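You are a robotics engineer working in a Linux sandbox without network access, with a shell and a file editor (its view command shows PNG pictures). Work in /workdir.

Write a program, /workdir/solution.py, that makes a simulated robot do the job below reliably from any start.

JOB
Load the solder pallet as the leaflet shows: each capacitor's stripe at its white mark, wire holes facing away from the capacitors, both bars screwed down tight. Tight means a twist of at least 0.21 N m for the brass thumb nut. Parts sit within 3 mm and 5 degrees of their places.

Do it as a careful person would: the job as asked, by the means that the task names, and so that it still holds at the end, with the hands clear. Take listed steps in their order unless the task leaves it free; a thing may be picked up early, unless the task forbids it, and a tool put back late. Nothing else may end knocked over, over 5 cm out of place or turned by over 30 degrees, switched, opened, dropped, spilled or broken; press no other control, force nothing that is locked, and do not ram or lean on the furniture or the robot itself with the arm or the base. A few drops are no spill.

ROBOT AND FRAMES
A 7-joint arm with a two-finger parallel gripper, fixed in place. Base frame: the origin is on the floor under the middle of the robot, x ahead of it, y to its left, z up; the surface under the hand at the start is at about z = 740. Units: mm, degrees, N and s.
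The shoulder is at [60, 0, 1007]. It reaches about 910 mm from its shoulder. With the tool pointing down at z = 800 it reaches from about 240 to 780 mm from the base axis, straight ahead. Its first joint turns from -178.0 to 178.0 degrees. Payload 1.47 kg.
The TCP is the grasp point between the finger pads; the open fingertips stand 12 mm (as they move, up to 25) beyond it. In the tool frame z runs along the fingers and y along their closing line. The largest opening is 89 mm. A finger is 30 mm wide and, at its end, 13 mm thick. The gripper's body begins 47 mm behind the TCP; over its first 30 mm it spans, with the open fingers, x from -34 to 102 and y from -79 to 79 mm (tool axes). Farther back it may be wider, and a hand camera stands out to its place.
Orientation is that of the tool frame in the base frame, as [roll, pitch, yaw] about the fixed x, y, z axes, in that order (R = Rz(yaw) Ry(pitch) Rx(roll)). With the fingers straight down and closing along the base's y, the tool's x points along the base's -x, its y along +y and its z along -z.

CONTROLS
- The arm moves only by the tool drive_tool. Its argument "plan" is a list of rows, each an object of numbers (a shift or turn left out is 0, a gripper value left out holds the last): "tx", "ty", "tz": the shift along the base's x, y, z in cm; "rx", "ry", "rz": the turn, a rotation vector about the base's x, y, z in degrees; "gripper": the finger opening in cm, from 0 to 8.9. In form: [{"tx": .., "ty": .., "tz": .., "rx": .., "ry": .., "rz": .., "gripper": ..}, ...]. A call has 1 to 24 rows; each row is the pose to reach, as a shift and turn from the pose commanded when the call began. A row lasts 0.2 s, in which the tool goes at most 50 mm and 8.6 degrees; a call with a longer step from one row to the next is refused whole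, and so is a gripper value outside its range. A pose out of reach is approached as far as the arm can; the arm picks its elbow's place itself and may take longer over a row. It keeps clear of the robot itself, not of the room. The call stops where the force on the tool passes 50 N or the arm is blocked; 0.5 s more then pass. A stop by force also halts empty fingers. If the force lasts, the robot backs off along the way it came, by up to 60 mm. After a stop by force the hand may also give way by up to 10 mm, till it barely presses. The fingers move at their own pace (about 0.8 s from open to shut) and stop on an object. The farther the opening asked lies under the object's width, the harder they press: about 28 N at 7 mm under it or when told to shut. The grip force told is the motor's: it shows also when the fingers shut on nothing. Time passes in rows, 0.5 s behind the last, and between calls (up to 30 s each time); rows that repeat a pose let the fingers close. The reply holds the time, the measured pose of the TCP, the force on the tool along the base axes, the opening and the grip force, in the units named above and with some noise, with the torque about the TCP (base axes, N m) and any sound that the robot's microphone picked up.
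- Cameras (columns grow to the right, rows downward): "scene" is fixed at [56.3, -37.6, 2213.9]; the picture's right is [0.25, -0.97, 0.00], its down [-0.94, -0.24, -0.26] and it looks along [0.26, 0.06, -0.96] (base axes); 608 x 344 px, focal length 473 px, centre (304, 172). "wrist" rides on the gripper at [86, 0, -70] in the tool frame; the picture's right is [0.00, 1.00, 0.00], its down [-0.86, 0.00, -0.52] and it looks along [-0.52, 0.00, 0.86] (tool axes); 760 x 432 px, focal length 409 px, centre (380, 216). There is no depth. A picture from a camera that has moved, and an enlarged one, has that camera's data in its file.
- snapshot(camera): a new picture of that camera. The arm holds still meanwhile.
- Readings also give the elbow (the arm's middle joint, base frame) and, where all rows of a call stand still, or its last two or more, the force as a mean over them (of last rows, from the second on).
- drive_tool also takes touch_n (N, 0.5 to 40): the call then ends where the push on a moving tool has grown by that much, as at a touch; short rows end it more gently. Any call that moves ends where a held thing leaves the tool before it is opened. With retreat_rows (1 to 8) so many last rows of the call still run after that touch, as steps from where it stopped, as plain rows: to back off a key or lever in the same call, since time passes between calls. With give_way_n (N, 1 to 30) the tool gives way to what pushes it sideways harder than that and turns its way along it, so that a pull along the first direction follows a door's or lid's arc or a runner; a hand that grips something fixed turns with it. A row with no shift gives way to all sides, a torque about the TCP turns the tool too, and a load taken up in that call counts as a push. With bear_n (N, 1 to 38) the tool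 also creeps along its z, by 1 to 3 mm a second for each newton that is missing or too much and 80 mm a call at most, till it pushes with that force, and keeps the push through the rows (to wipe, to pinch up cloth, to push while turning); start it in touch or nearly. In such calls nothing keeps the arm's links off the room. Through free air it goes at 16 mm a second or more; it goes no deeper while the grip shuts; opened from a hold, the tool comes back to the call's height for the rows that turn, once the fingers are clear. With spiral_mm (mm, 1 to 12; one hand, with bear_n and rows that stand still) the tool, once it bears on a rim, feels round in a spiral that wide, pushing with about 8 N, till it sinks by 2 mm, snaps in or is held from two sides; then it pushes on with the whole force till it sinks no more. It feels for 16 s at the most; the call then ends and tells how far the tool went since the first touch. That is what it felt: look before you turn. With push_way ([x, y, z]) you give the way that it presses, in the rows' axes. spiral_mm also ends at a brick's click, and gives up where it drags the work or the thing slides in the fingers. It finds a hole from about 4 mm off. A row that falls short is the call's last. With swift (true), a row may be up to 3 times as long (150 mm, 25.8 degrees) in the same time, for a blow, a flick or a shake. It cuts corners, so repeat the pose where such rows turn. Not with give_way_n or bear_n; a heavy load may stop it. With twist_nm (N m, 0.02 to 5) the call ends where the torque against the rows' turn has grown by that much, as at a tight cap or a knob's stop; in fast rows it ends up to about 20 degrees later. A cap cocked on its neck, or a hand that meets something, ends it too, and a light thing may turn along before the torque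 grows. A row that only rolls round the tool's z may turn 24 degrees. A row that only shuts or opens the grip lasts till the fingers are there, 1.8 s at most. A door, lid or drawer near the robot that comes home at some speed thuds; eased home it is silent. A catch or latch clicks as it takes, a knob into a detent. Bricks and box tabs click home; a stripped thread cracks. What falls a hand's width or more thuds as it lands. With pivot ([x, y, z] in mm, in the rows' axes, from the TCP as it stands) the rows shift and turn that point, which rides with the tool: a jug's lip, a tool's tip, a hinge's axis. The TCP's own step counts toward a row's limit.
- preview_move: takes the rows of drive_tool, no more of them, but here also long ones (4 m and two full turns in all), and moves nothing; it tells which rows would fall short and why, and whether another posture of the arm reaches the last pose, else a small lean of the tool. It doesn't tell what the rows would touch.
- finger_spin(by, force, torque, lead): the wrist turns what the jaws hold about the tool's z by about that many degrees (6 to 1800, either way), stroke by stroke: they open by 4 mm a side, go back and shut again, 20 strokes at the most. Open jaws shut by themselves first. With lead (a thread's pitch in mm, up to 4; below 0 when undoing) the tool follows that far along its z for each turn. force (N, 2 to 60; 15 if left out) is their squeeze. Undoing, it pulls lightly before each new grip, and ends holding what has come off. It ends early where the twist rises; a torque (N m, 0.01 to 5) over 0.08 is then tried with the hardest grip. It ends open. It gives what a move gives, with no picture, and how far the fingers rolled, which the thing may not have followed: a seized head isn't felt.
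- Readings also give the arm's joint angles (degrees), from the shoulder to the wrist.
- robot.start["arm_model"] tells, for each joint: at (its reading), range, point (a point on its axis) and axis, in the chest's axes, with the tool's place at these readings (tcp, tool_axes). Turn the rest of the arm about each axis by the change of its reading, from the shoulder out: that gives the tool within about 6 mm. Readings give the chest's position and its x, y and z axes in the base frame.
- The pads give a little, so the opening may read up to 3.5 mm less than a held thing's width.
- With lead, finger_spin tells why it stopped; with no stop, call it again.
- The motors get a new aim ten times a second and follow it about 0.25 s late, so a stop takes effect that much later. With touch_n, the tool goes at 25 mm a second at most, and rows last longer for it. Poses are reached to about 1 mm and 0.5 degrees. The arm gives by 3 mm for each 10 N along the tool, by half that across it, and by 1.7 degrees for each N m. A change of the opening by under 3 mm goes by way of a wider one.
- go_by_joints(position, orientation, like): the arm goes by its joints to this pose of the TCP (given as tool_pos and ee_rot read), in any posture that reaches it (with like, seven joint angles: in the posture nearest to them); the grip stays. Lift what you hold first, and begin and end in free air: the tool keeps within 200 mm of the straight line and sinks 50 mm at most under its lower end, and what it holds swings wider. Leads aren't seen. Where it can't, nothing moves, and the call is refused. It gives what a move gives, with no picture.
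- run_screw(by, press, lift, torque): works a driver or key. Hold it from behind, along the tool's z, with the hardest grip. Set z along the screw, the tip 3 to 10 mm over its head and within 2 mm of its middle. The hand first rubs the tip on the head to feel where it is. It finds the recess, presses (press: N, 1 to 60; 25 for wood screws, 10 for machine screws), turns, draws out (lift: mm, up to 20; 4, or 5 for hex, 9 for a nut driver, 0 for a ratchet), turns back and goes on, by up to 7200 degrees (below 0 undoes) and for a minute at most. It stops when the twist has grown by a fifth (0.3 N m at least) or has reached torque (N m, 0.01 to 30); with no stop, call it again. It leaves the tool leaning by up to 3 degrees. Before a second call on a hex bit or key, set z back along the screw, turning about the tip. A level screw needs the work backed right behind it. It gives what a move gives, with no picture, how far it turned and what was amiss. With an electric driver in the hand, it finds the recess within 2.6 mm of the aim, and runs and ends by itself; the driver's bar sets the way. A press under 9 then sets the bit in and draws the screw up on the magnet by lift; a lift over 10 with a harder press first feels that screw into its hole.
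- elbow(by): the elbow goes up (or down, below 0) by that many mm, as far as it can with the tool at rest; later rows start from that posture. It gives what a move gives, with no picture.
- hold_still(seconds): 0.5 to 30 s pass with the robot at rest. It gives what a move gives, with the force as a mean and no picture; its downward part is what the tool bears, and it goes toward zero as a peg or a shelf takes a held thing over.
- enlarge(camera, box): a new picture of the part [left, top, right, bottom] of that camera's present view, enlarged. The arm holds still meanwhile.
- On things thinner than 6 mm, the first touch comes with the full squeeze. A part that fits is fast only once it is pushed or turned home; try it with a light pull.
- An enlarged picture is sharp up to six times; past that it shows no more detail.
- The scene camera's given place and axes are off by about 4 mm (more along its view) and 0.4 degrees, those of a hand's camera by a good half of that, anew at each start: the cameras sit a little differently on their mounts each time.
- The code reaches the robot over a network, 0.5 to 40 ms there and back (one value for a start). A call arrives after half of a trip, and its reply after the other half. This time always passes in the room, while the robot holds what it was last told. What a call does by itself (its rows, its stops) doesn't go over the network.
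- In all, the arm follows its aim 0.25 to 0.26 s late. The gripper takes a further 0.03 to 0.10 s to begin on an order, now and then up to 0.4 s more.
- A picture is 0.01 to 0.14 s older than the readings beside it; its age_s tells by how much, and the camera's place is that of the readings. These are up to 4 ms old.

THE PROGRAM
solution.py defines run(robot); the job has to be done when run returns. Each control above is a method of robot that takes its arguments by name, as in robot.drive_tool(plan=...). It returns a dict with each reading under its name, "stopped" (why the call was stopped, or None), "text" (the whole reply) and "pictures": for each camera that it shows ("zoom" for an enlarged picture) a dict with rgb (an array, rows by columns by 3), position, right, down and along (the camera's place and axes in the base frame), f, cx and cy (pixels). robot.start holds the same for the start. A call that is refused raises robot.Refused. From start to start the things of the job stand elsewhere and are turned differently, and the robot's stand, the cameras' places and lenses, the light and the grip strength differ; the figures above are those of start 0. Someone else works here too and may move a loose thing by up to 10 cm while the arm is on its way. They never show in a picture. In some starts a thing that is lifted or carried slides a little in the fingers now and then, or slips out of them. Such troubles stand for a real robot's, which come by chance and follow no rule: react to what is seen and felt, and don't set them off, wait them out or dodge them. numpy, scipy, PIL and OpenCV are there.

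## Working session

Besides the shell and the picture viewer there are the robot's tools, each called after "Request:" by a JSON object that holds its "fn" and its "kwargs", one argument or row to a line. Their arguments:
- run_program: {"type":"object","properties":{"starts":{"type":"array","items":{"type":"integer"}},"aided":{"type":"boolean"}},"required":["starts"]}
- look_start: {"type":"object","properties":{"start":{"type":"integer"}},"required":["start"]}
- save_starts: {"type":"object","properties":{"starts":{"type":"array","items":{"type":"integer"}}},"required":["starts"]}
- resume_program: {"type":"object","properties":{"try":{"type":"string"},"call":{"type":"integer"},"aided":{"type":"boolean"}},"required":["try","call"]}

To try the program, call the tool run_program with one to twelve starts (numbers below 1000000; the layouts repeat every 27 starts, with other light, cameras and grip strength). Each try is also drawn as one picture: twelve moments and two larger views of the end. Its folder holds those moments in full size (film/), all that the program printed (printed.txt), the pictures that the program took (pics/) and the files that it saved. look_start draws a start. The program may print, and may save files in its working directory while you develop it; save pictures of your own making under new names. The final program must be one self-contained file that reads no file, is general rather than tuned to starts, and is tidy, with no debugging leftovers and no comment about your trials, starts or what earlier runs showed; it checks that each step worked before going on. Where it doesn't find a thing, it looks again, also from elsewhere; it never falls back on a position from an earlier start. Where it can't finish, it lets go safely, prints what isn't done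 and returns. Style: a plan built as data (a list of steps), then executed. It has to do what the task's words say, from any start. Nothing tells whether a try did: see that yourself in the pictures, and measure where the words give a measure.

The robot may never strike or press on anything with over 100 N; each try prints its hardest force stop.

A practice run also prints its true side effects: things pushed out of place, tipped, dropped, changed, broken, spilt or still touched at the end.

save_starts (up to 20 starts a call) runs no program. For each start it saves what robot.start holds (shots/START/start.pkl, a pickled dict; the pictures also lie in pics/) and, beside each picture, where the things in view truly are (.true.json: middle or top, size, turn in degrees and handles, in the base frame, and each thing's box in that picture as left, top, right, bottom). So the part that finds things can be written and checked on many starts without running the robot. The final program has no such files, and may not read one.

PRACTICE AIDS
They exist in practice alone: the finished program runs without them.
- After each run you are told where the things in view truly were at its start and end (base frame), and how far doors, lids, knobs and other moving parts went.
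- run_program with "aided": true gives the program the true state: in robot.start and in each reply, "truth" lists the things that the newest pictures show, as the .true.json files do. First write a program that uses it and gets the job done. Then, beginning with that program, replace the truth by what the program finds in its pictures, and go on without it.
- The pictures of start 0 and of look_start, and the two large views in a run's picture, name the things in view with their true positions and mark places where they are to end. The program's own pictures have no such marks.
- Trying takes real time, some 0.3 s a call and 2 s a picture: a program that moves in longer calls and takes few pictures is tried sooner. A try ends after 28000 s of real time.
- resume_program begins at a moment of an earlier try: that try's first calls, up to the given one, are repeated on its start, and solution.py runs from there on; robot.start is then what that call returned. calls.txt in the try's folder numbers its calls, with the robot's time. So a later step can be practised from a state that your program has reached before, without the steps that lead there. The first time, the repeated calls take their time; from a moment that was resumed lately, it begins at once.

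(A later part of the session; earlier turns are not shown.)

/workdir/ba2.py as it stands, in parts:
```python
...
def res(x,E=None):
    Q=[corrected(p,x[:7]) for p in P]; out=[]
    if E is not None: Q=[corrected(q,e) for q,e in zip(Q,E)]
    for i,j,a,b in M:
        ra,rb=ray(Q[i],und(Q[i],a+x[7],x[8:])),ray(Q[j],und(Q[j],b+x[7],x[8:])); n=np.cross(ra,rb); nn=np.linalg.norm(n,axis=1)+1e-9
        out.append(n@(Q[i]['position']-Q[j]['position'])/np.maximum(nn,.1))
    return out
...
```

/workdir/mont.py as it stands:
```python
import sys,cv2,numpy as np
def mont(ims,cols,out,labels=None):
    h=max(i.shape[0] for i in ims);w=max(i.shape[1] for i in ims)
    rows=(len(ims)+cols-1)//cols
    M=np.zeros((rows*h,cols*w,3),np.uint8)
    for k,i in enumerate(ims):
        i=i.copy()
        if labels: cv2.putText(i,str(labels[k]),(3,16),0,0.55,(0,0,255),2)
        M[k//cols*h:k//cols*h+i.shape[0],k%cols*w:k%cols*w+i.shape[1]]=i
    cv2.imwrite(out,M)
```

View /workdir/view/a.png

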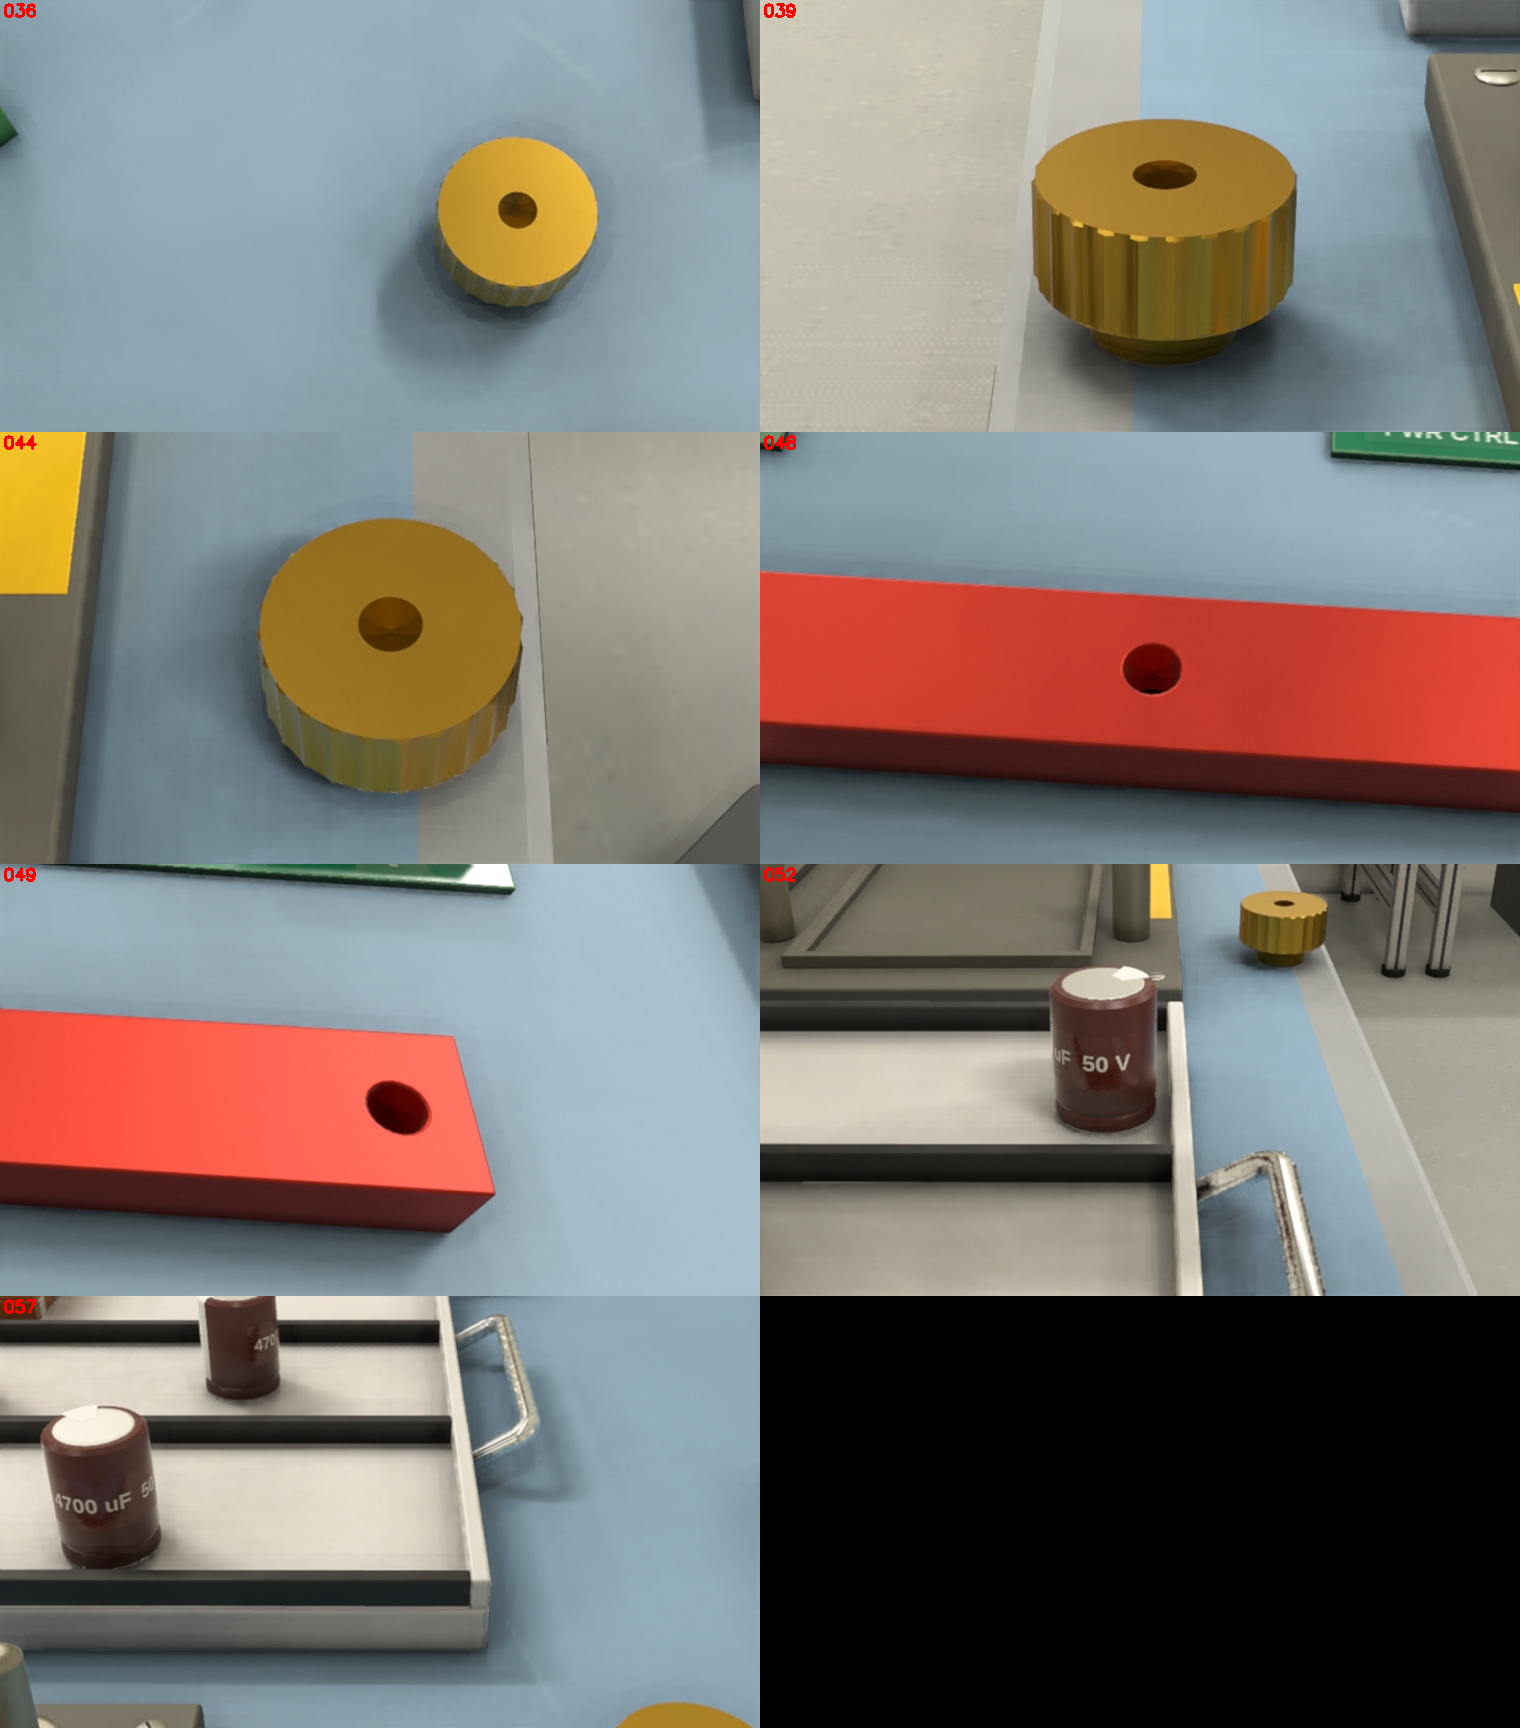

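```bash
mkdir -p /workdir/src && cd /workdir
cat > src/00_head.py <<'E'
"""Loads the solder pallet: boards, relays, capacitors, terminal blocks, bars and thumb nuts.

Every thing is found by matching a model of its edges and colours with pictures of the wrist
camera. Poses are 4 x 4 matrices in the base frame; lengths are in mm and angles in degrees.
"""
from collections import namedtuple

import cv2
import numpy as np
from scipy.spatial import ConvexHull, cKDTree
from scipy.spatial.transform import Rotation

TABLE_Z = 740.0
SHOULDER = np.array([60.0, 0.0, 1007.0])
UP = np.array([0.0, 0.0, 1.0])


class Trouble(Exception):
    """A step did not work out; the message tells what was seen or felt."""


# ---------------------------------------------------------------- poses

def shift(x=0.0, y=0.0, z=0.0):
    pose = np.eye(4)
    pose[:3, 3] = x, y, z
    return pose


def spin(vector):
    """The pose that turns by a rotation vector."""
    pose = np.eye(4)
    pose[:3, :3] = Rotation.from_rotvec(vector, degrees=True).as_matrix()
    return pose


def turn(axis, angle):
    return spin(np.eye(3)["xyz".index(axis)] * angle)


def inverse(pose):
    return np.linalg.inv(pose)


def carry(pose, points):
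    return np.asarray(points, float) @ pose[:3, :3].T + pose[:3, 3]


def turn_between(a, b):
    """The rotation vector, in base axes, that takes pose a to pose b."""
    return Rotation.from_matrix(b[:3, :3] @ a[:3, :3].T).as_rotvec(degrees=True)


def turned_about(pose, point, vector):
    return shift(*point) @ spin(vector) @ shift(*-np.asarray(point)) @ pose


def norm(vector):
    return float(np.linalg.norm(vector))


def unit(vectors):
    return vectors / (np.linalg.norm(vectors, axis=-1, keepdims=True) + 1e-12)


def wrap(angle):
    return (angle + 180.0) % 360.0 - 180.0


def bearing(vector):
    return float(np.degrees(np.arctan2(vector[1], vector[0])))


def lean_of(pose):
    """The angle between the pose's z axis and the vertical."""
    return float(np.degrees(np.arccos(np.clip(pose[2, 2], -1, 1))))


def fingertip(gap):
    """How far the fingertips stand beyond the TCP; they swing on 55 mm links."""
    return np.sqrt(55.0 ** 2 - ((gap - 18.0) / 2) ** 2) - 29.7

E
cat > src/10_shapes.py <<'E'

# ---------------------------------------------------------------- models of the things

def corners(x, y, length, width, z):
    return np.array([[x + i * length / 2, y + j * width / 2, z]
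                     for i, j in ((-1, -1), (1, -1), (1, 1), (-1, 1))])


def circle(x, y, radius, z, count):
    angles = np.arange(count) * 2 * np.pi / count
    return np.stack([x + radius * np.cos(angles), y + radius * np.sin(angles), np.full(count, z)], 1)


def patch(x, y, length, width, z, columns, rows):
    u, v = np.meshgrid(np.linspace(-0.5, 0.5, columns) * length, np.linspace(-0.5, 0.5, rows) * width)
    return np.stack([x + u.ravel(), y + v.ravel(), np.full(u.size, z)], 1)


class Shape:
    """A thing's edges, coloured spots and convex solids, in its own frame (origin under its middle)."""

    def __init__(self, step):
        self.step = step
        self.points, self.tangents = np.zeros((0, 3)), np.zeros((0, 3))
        self.spots, self.colours = np.zeros((0, 3)), np.zeros(0, str)
        self.tubes, self.vertices = [], np.zeros((0, 3))
        self.planes = np.zeros((0, 14, 4))
        self.skin = np.zeros((0, 3))

    def line(self, a, b):
        a, b = np.asarray(a, float), np.asarray(b, float)
        count = int(norm(b - a) / self.step + 0.37) + 1
        self.points = np.vstack([self.points, a + np.outer((np.arange(count) + 0.5) / count, b - a)])
        self.tangents = np.vstack([self.tangents, np.tile(unit(b - a), (count, 1))])

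    def outline(self, points):
        for a, b in zip(points, np.roll(points, -1, 0)):
            self.line(a, b)

    def ring(self, x, y, radius, z):
        points = circle(x, y, radius, z, max(10, int(2 * np.pi * radius / self.step)))
        self.points = np.vstack([self.points, points])
        self.tangents = np.vstack([self.tangents, unit(np.cross(UP, points - [x, y, z]))])

    def paint(self, colour, points):
        self.spots = np.vstack([self.spots, points])
        self.colours = np.concatenate([self.colours, [colour] * len(points)])

    def solid(self, near, far):
        """A prism between two like outlines: it hides what is behind it and is in the hand's way."""
        vertices = np.vstack([near, far])
        planes = np.unique(ConvexHull(vertices).equations.round(4), axis=0)
        self.planes = np.vstack([self.planes, [np.resize(planes, (14, 4))]])
        self.vertices = np.vstack([self.vertices, vertices])
        for a, b, c, d in zip(near, np.roll(near, -1, 0), far, np.roll(far, -1, 0)):
            for t in np.linspace(0, 1, int(norm(c - a) / 4) + 2):
                side = np.linspace(a + t * (c - a), b + t * (d - b), int(norm(b - a) / 4) + 2)
                self.skin = np.vstack([self.skin, side[1:]])

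    def box(self, x, y, length, width, low, high, edges=True):
        foot, top = corners(x, y, length, width, low), corners(x, y, length, width, high)
        self.solid(foot, top)
        if edges:
            self.outline(foot)
            self.outline(top)
            for a, b in zip(foot, top):
                self.line(a, b)

    def tube(self, x, y, radius, low, high):
        self.tubes.append((x, y, radius, low, high))
        self.solid(circle(x, y, radius, low, 12), circle(x, y, radius, high, 12))

    def fence(self, x, y, length, width, wall, low, high, bevel):
        """A low wall round a rectangular seat of the given inner size."""
        self.outline(corners(x, y, length + 2 * wall, width + 2 * wall, high))
        self.outline(corners(x, y, length + 2 * wall, width + 2 * wall, low))
        self.outline(corners(x, y, length, width, high - bevel))
        self.outline(corners(x, y, length, width, low))
        for side in (-1, 1):
            self.box(x + side * (length + wall) / 2, y, wall, width + 2 * wall, low, high - bevel, False)
            self.box(x, y + side * (width + wall) / 2, length + 2 * wall, wall, low, high - bevel, False)

    def edges_from(self, eye):
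        """Edge points and their tangents, with the contours of round bodies as the eye sees them."""
        points, tangents = [self.points], [self.tangents]
        for x, y, radius, low, high in self.tubes:
            towards = eye[:2] - [x, y]
            if norm(towards) > 1.5 * radius:
                count = int((high - low) / self.step + 0.37) + 1
                heights = low + (high - low) * (np.arange(count) + 0.5) / count
                for side in (-1, 1):
                    angle = np.radians(bearing(towards)) + side * np.arccos(radius / norm(towards))
                    points.append([x + radius * np.cos(angle), y + radius * np.sin(angle), 0] + np.outer(heights, UP))
                    tangents.append(np.tile(UP, (count, 1)))
        return np.vstack(points), np.vstack(tangents)

    def hides(self, points, eye, margin=-0.3):
        """Which lines of sight, from points to the eye (own frame), pass through a solid."""
        normals = self.planes[..., :3].reshape(-1, 3).T
        offsets = self.planes[..., 3].ravel() - margin
        start = (points @ normals + offsets).reshape(len(points), len(self.planes), 14)
        rise = (eye @ normals + offsets).reshape(-1, 14) - start
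        crossing = -start / np.where(abs(rise) < 1e-9, 1e-9, rise)
        entry = np.where(rise < 0, crossing, 0).max(2).clip(0)
        leaving = np.where(rise >= 0, crossing, 1).min(2).clip(None, 1)
        return (entry < leaving).any(1)

E
cat > src/20_vision.py <<'E'

# ---------------------------------------------------------------- pictures and matching

def ramp(value, zero, one):
    return np.clip((value - zero) / (one - zero), 0, 1)


def finger_shape(gap):
    shape = Shape(50)
    for side in (-1, 1):
        shape.box(0, side * (gap / 2 + 7.5), 33, 15, -45, fingertip(gap) + 0.5, False)
        shape.box(0, side * (gap / 2 + 16), 36, 30, -45, fingertip(gap) - 33, False)
    return shape


class Picture:
    """A picture with its camera's pose, and the hand as it stood when it was taken."""

    def __init__(self, data, tool, gap):
        self.rgb = cv2.GaussianBlur(np.asarray(data["rgb"], np.float32), (0, 0), 0.6)
        self.f, self.centre = data["f"], np.array([data["cx"], data["cy"]]) - 0.5
        self.told = shift(*data["position"])
        self.told[:3, :3] = Rotation.from_matrix(np.stack([data["right"], data["down"], data["along"]], 1)).as_matrix()
        self.camera = self.told
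        self.tool = tool
        self.blockers = [(finger_shape(gap), tool)]
        self.grey = np.full(3, 110.0)

    @property
    def eye(self):
        return self.camera[:3, 3]

    def project(self, points):
        local = carry(inverse(self.camera), points)
        return self.centre + self.f * local[..., :2] / np.maximum(local[..., 2:], 1.0)

    def on_level(self, pixels, z):
        """The points at height z that these pixels show."""
        flat = (np.asarray(pixels, float) - self.centre) / self.f
        rays = np.concatenate([flat, np.ones_like(flat[..., :1])], -1) @ self.camera[:3, :3].T
        return self.eye + rays * (z - self.eye[2]) / rays[..., 2:]

    def scale(self, points):
        """Pixels for each mm at these points."""
        return self.f / np.maximum((np.asarray(points) - self.eye) @ self.camera[:3, 2], 1.0)

    def shows(self, points, others=(), border=3):
        """Which points lie in the picture, hidden by neither the fingers nor the other things."""
        pixels = self.project(points)
        seen = ((pixels > border) & (pixels < np.array(self.rgb.shape[1::-1]) - 1 - border)).all(1)
        for shape, pose in [*self.blockers, *others]:
            back = inverse(pose)
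            seen[seen] = ~shape.hides(carry(back, points[seen]), carry(back, self.eye), 0.3)
        return seen

    def colours_at(self, pixels):
        pixels = np.asarray(pixels, np.float32)
        flat = pixels.reshape(len(pixels), -1, 2)
        values = cv2.remap(self.rgb, flat, None, cv2.INTER_LINEAR, borderMode=cv2.BORDER_REPLICATE)
        return values.reshape(*pixels.shape[:-1], 3)

    def edges_of(self, shape, pose, others=(), border=3):
        """The visible edge points of a thing (base frame) and their normals in the picture."""
        eye = carry(inverse(pose), self.eye)
        points, tangents = shape.edges_from(eye)
        keep = ~shape.hides(points, eye)
        points, tangents = carry(pose, points[keep]), tangents[keep] @ pose[:3, :3].T
        along = self.project(points + tangents) - self.project(points)
        keep = self.shows(points, others, border) & (np.linalg.norm(along, axis=1) > 0.3 * self.scale(points))
        return points[keep], unit(along[keep])[:, ::-1] * [-1, 1]

    def spots_of(self, shape, pose, others=(), border=3):
        keep = ~shape.hides(shape.spots, carry(inverse(pose), self.eye))
        points, colours = carry(pose, shape.spots[keep]), shape.colours[keep]
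        keep = self.shows(points, others, border)
        return points[keep], colours[keep]


def steps_across(picture, points, normals, reach):
    """For each edge point the four plainest colour steps along its normal: offsets (mm), strengths."""
    scale = picture.scale(points)
    stride = max(0.7, reach * float(np.median(scale)) / 18)
    half = int(reach * np.median(scale) / stride) + 4
    offsets = np.arange(-half, half + 1) * stride
    sideways = np.linspace(-1, 1, 5)[:, None] * np.clip(0.4 * scale, 1.0, 3.0)[:, None, None] * (normals[:, None, ::-1] * [-1, 1])
    pixels = (picture.project(points)[:, None, None] + offsets[:, None, None] * normals[:, None, None] + sideways[:, None])
    profile = picture.colours_at(pixels).mean(2)
    step = np.linalg.norm(profile[:, 2:] - profile[:, :-2], axis=2) / (2 * min(stride, 1.5))
    step /= profile[:, 1:-1].mean(2) + 0.5 * picture.grey.mean()
    before, peak, after = step[:, :-2], step[:, 1:-1], step[:, 2:]
    place = offsets[2:-2] + stride * (0.5 * (after - before) / (2 * peak - before - after + 1e-9)).clip(-1, 1)
    strength = np.where((peak >= before) & (peak > after), peak ** 2 / (peak ** 2 + 0.035 ** 2), 0)
    best = np.argsort(-strength, 1)[:, :4]
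    return np.take_along_axis(place, best, 1) / scale[:, None], np.take_along_axis(strength, best, 1)


def sight_normals(picture, points, normals):
    """The directions in the room in which a shift of a point moves it along its normal in the picture."""
    flat = (picture.project(points) - picture.centre) / picture.f
    return np.column_stack([normals, -(normals * flat).sum(1)]) @ picture.camera[:3, :3].T


def solve_steps(jacobian, offsets, strengths, start, spread, widths):
    """The change of the unknowns that lays the edges on the colour steps, narrowing in on them."""
    change = np.zeros(len(spread))
    prior = np.diag(1 / np.maximum(spread, 1e-4) ** 2)
    for width in widths:
        misses = offsets - (jacobian @ change)[:, None]
        weights = strengths * np.exp(-0.5 * (misses / width) ** 2)
        weights /= weights.sum(1, keepdims=True) + 0.25
        weighted = jacobian.T / (8 * width ** 2)
        change += np.linalg.solve((weighted * weights.sum(1)) @ jacobian + prior,
                                  weighted @ (weights * misses).sum(1) - prior @ (start + change))
    return change


FLAT = (5, 5, 0, 0, 0, 10)
FREE = (5, 5, 5, 10, 10, 10)


def refine(shape, pose, pictures, spread=FLAT, axes=np.eye(3), reach=2.0, others=()):
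    """Fits a pose to the edges; spread tells how far it may shift along and turn about the axes."""
    spread, total = np.array(spread, float), np.zeros(6)
    for reach in (reach, reach / 2, reach / 3):
        pivot = carry(pose, shape.vertices.mean(0))
        rows, finest = [], 0.12
        for picture in pictures:
            points, normals = picture.edges_of(shape, pose, others)
            if len(points) >= 8:
                sight = sight_normals(picture, points, normals)
                jacobian = np.hstack([sight @ axes, np.radians(np.cross(points - pivot, sight) @ axes)])
                rows.append((jacobian, *steps_across(picture, points, normals, reach)))
                finest = max(finest, 0.8 / picture.scale(pivot))
        if not rows:
            break
        widths = np.geomspace(max(reach / 2, finest), max(reach / 5, finest), 8)
        change = solve_steps(*map(np.vstack, zip(*rows)), total, spread, widths)
        pose = shift(*axes @ change[:3]) @ turned_about(pose, pivot, axes @ change[3:])
        total += change
    return pose


def agreement(shape, pose, pictures, others=()):
    """How well the pictures bear out a pose, 0 to 1, by its edges and by its colours."""
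    edges, spots = [], []
    for picture in pictures:
        points, normals = picture.edges_of(shape, pose, others)
        if len(points):
            width = np.maximum(0.4, 1.1 / picture.scale(points))[:, None]
            offsets, strengths = steps_across(picture, points, normals, 1.5 * float(width.mean()))
            edges.extend((strengths * np.exp(-0.5 * (offsets / width) ** 2)).max(1))
        points, colours = picture.spots_of(shape, pose, others)
        for colour in set(colours):
            spots.extend(likeness(picture.colours_at(picture.project(points[colours == colour])), colour, picture.grey))
    return (float(np.mean(edges)), float(np.mean(spots))) if len(edges) > 15 and len(spots) > 3 else (0.0, 0.0)


def search(shape, poses, picture, radius, grain, others=(), keep=1):
    """Slides each pose up to radius over the picture, in steps of about grain; gives the best few."""
    middle = carry(poses[0], shape.vertices.mean(0))
    zoom = min(1.0, 1 / (grain * picture.scale(middle)))
    span = int(radius * picture.scale(middle) * zoom) + 1
    outline = picture.project(np.vstack([carry(pose, np.vstack([shape.vertices, shape.spots])) for pose in poses]))
    size = np.array(picture.rgb.shape[1::-1])
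    corner = np.floor(np.maximum(outline.min(0), -size) * zoom).astype(int) - span - 2
    extent = np.ceil(np.minimum(outline.max(0), 2 * size) * zoom).astype(int) + span + 3 - corner
    if extent.min() < 2 * span + 2:
        return []
    warp = np.array([[zoom, 0, -corner[0]], [0, zoom, -corner[1]]], float)
    smooth = cv2.GaussianBlur(picture.rgb, (0, 0), 0.4 / zoom) if zoom < 0.8 else picture.rgb
    rgb = cv2.warpAffine(smooth, warp, tuple(map(int, extent)), borderMode=cv2.BORDER_REPLICATE)
    inside = cv2.warpAffine(np.ones(size[::-1], np.float32), warp, tuple(map(int, extent)))
    dx, dy = (cv2.Sobel(rgb, -1, *order) / 8 for order in ((1, 0), (0, 1)))
    light = (rgb.mean(2) + 0.5 * picture.grey.mean()) ** 2
    xx, xy, yy = ((a * b).sum(2) / light for a, b in ((dx, dx), (dx, dy), (dy, dy)))
    maps = {}
    for way in range(12):
        c, s = np.cos(way * np.pi / 12), np.sin(way * np.pi / 12)
        share = (c * c * xx + 2 * c * s * xy + s * s * yy) / (xx + yy + 1e-9)
        strength = (share ** 4 * (xx + yy) / (xx + yy + 0.05 ** 2)).astype(np.float32)
        maps[way] = (strength - 0.6 * cv2.GaussianBlur(strength, (0, 0), 3)) * inside
    for colour in set(shape.colours):
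        maps[colour] = likeness(rgb, colour, picture.grey) * inside

    def summed(points, keys):
        total, count = np.zeros((2 * span + 1,) * 2, np.float32), 1e-9
        for (u, v), key in zip(np.rint(picture.project(points) * zoom).astype(int) - corner - span, keys):
            if 0 <= u < extent[0] - 2 * span and 0 <= v < extent[1] - 2 * span:
                total += maps[key][v:v + 2 * span + 1, u:u + 2 * span + 1]
                count += 1
        return total / count

    found = []
    for pose in poses:
        points, normals = picture.edges_of(shape, pose, others, -span / zoom)
        if len(points) < 12:
            continue
        few = slice(None, None, len(points) // 300 + 1)
        ways = np.rint(np.arctan2(normals[:, 1], normals[:, 0]) * 12 / np.pi).astype(int) % 12
        scores = summed(points[few], ways[few]) + 0.5 * summed(*picture.spots_of(shape, pose, others, -span / zoom))
        v, u = np.unravel_index(scores.argmax(), scores.shape)
        middle = carry(pose, shape.vertices.mean(0))
        moved = picture.on_level(picture.project(middle) + np.array([u - span, v - span]) / zoom, middle[2])
        found.append((float(scores[v, u]), shift(*moved - middle) @ pose))
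    return sorted(found, key=lambda item: -item[0])[:keep]

E
cat > dims.py <<'E'
# offline fit of model dimensions
import numpy as np,cv2,json,glob
for f in ('00_head','10_shapes','20_vision'): exec(open(f'src/{f}.py').read())
from mont import mont
X0=shift(1.8,2.4,1.4)@spin([-.07,0,-.07])
def load(f,X=X0,gap=88.5):
    d=json.load(open(f[:-4]+'.json')); d['rgb']=cv2.imread(f)[:,:,::-1]
    p=Picture(d,np.eye(4),gap); p.camera=p.told@X; p.name=f
    C=np.eye(4); C[:3,:3]=np.array([[0,1,0],[-.855,0,-.518],[-.518,0,.855]]).T; C[:3,3]=[85.5,0,-70]
    p.tool=p.told@inverse(C); p.blockers=[(finger_shape(gap),p.tool)]
    return p
def draw(p,items,k=1,crop=None):
    im=cv2.imread(p.name) if hasattr(p,'name') else p.rgb[:,:,::-1].astype(np.uint8)
    im=cv2.resize(im,None,fx=k,fy=k,interpolation=cv2.INTER_CUBIC); al=[]
    for sh,T in items:
        P,_=p.edges_of(sh,T); uv=(p.project(P)+.5)*k-.5; al.append(uv)
        for u,v in uv: cv2.circle(im,(int(u*16),int(v*16)),14,(255,0,255),-1,cv2.LINE_AA,4)
    if crop and len(np.vstack(al)):
        al=np.vstack(al); a=np.maximum(al.min(0)-crop,0).astype(int); b=(al.max(0)+crop).astype(int); im=im[a[1]:b[1],a[0]:b[0]]
    return im
def fitdims(build,D,obs,fixed=(),reaches=(2,1.5,1,.7,.5),dz=0):
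    # obs: list of [pic,pose]; every picture gets own flat pose tied loosely
    keys=[k for k in D if k not in fixed]; D0=dict(D); D=dict(D); tot=np.zeros(len(keys)+6*len(obs))
    for reach in reaches:
        sh=build(D); alt=[build({**D,k:D[k]+1e-3}) for k in keys]; J=[];O=[];S=[]
        for i,(p,T) in enumerate(obs):
            eye=carry(inverse(T),p.eye); allp=carry(T,sh.edges_from(eye)[0]); P,N=p.edges_of(sh,T)
            if len(P)<8: continue
            idx=cKDTree(allp).query(P)[1]; g=sight_normals(p,P,N); j=np.zeros((len(P),len(tot)))
            for n,a in enumerate(alt):
                q=carry(T,a.edges_from(eye)[0])
                if len(q)==len(allp): j[:,n]=((q[idx]-P)*g).sum(1)/1e-3
            j[:,len(keys)+6*i:len(keys)+6*i+6]=np.hstack([g,np.radians(np.cross(P-T[:3,3],g))])
            o,s=steps_across(p,P,N,reach); J.append(j);O.append(o);S.append(s)
        sp=np.array([1.5]*len(keys)+[1,1,.15+dz,0,0,1]*len(obs))
        c=solve_steps(np.vstack(J),np.vstack(O),np.vstack(S),tot,sp,np.geomspace(reach/2,max(reach/4,.15),10)); tot+=c
        for n,k in enumerate(keys): D[k]+=c[n]
        for i,o in enumerate(obs):
            w=c[len(keys)+6*i:][:6]; o[1]=shift(*w[:3])@turned_about(o[1],o[1][:3,3],w[3:])
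    print({k:round(float(v),2) for k,v in D.items()})
    print([(np.round(o[1][:3,3],1).tolist(),round(bearing(o[1][:3,0]),2)) for o in obs][:8])
    return D
def pic(run,n): return load(glob.glob(f'runs/{run}/pics/{n:03d}_*.png')[0])
E
cat > d1.py <<'E'
from dims import *
def pallet(D):
    s=Shape(3)
    s.box(0,0,D['L'],D['W'],0,D['H'])
    for x in (-1,1):
        for y in (-1,1): s.fence(x*D['px'],y*D['py'],D['pl'],D['pw'],D['wall'],D['H'],D['H']+D['ph'],D['bev'])
    s.outline(corners(D['sx'],D['sy'],D['sl'],D['sw'],D['H'])); s.outline(corners(D['lx'],D['sy'],D['ll'],D['lw'],D['H']))
    s.step=1.5
    for x in (-1,1):
        for y in (-1,0,1):
            u,v=x*D['px']+D['ux'],y*D['uy']; top=D['pin'] if y else D['stud']; r=D['rp'] if y else D['rs']
            s.tube(u,v,D['r'],D['H'],D['sh']); s.ring(u,v,D['r'],D['H']); s.ring(u,v,D['r2'],D['sh'])
            s.tube(u,v,r,D['sh'],top-1); s.ring(u,v,D['rt'] if y else D['rst'],top)
    return s
D=dict(L=300,W=256,H=8,px=70,py=56,pl=121.5,pw=81.5,wall=4.5,ph=3,bev=.8,sx=-37.5,sy=-119,sl=106,sw=16,lx=90,ll=56,lw=13,ux=-38,uy=114,pin=54,stud=68,rp=3,rs=3,r=6,r2=5.8,sh=40,rt=2.3,rst=2.4)
T=shift(478.5,19.5,740)@turn('z',-90)
ps=[load(f) for f in sorted(glob.glob('runs/008_start0/pics/*zoom.png'))]+[pic('006_start0',n) for n in (24,26,29)]
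T=refine(pallet(D),T,ps,reach=3); print(T[:3,3],bearing(T[:3,0]))
obs=[[p,T] for p in ps]
D=fitdims(pallet,D,obs)
mont([draw(p,[(pallet(D),T)]) for p,T in [obs[i] for i in (2,6,7,14)]],2,'view/a.png')
E
time python3 d1.py
```

```text
[477.66872907  19.22970588 739.99999991] -90.00338722969946
{'L': 300.79, 'W': 256.1, 'H': 10.04, 'px': 69.67, 'py': 56.2, 'pl': 122.65, 'pw': 81.32, 'wall': 4.95, 'ph': -0.03, 'bev': -0.09, 'sx': -37.68, 'sy': -118.48, 'sl': 106.4, 'sw': 16.36, 'lx': 90.7, 'll': 55.49, 'lw': 9.8, 'ux': -38.09, 'uy': 113.49, 'pin': 54.4, 'stud': 66.74, 'rp': 2.84, 'rs': 2.96, 'r': 5.88, 'r2': 5.93, 'sh': 42.33, 'rt': 2.63, 'rst': 2.01}
[([478.1, 20.3, 740.0], -89.99), ([478.8, 18.7, 740.7], -90.0), ([477.9, 19.9, 739.6], -89.99), ([477.8, 18.8, 739.9], -89.99), ([478.0, 20.0, 739.8], -90.01), ([477.7, 18.6, 740.3], -90.0), ([478.2, 19.8, 739.9], -90.0), ([477.8, 19.9, 739.8], -90.01)]
real	0m21.659s
user	0m31.678s
sys	0m2.507s
```

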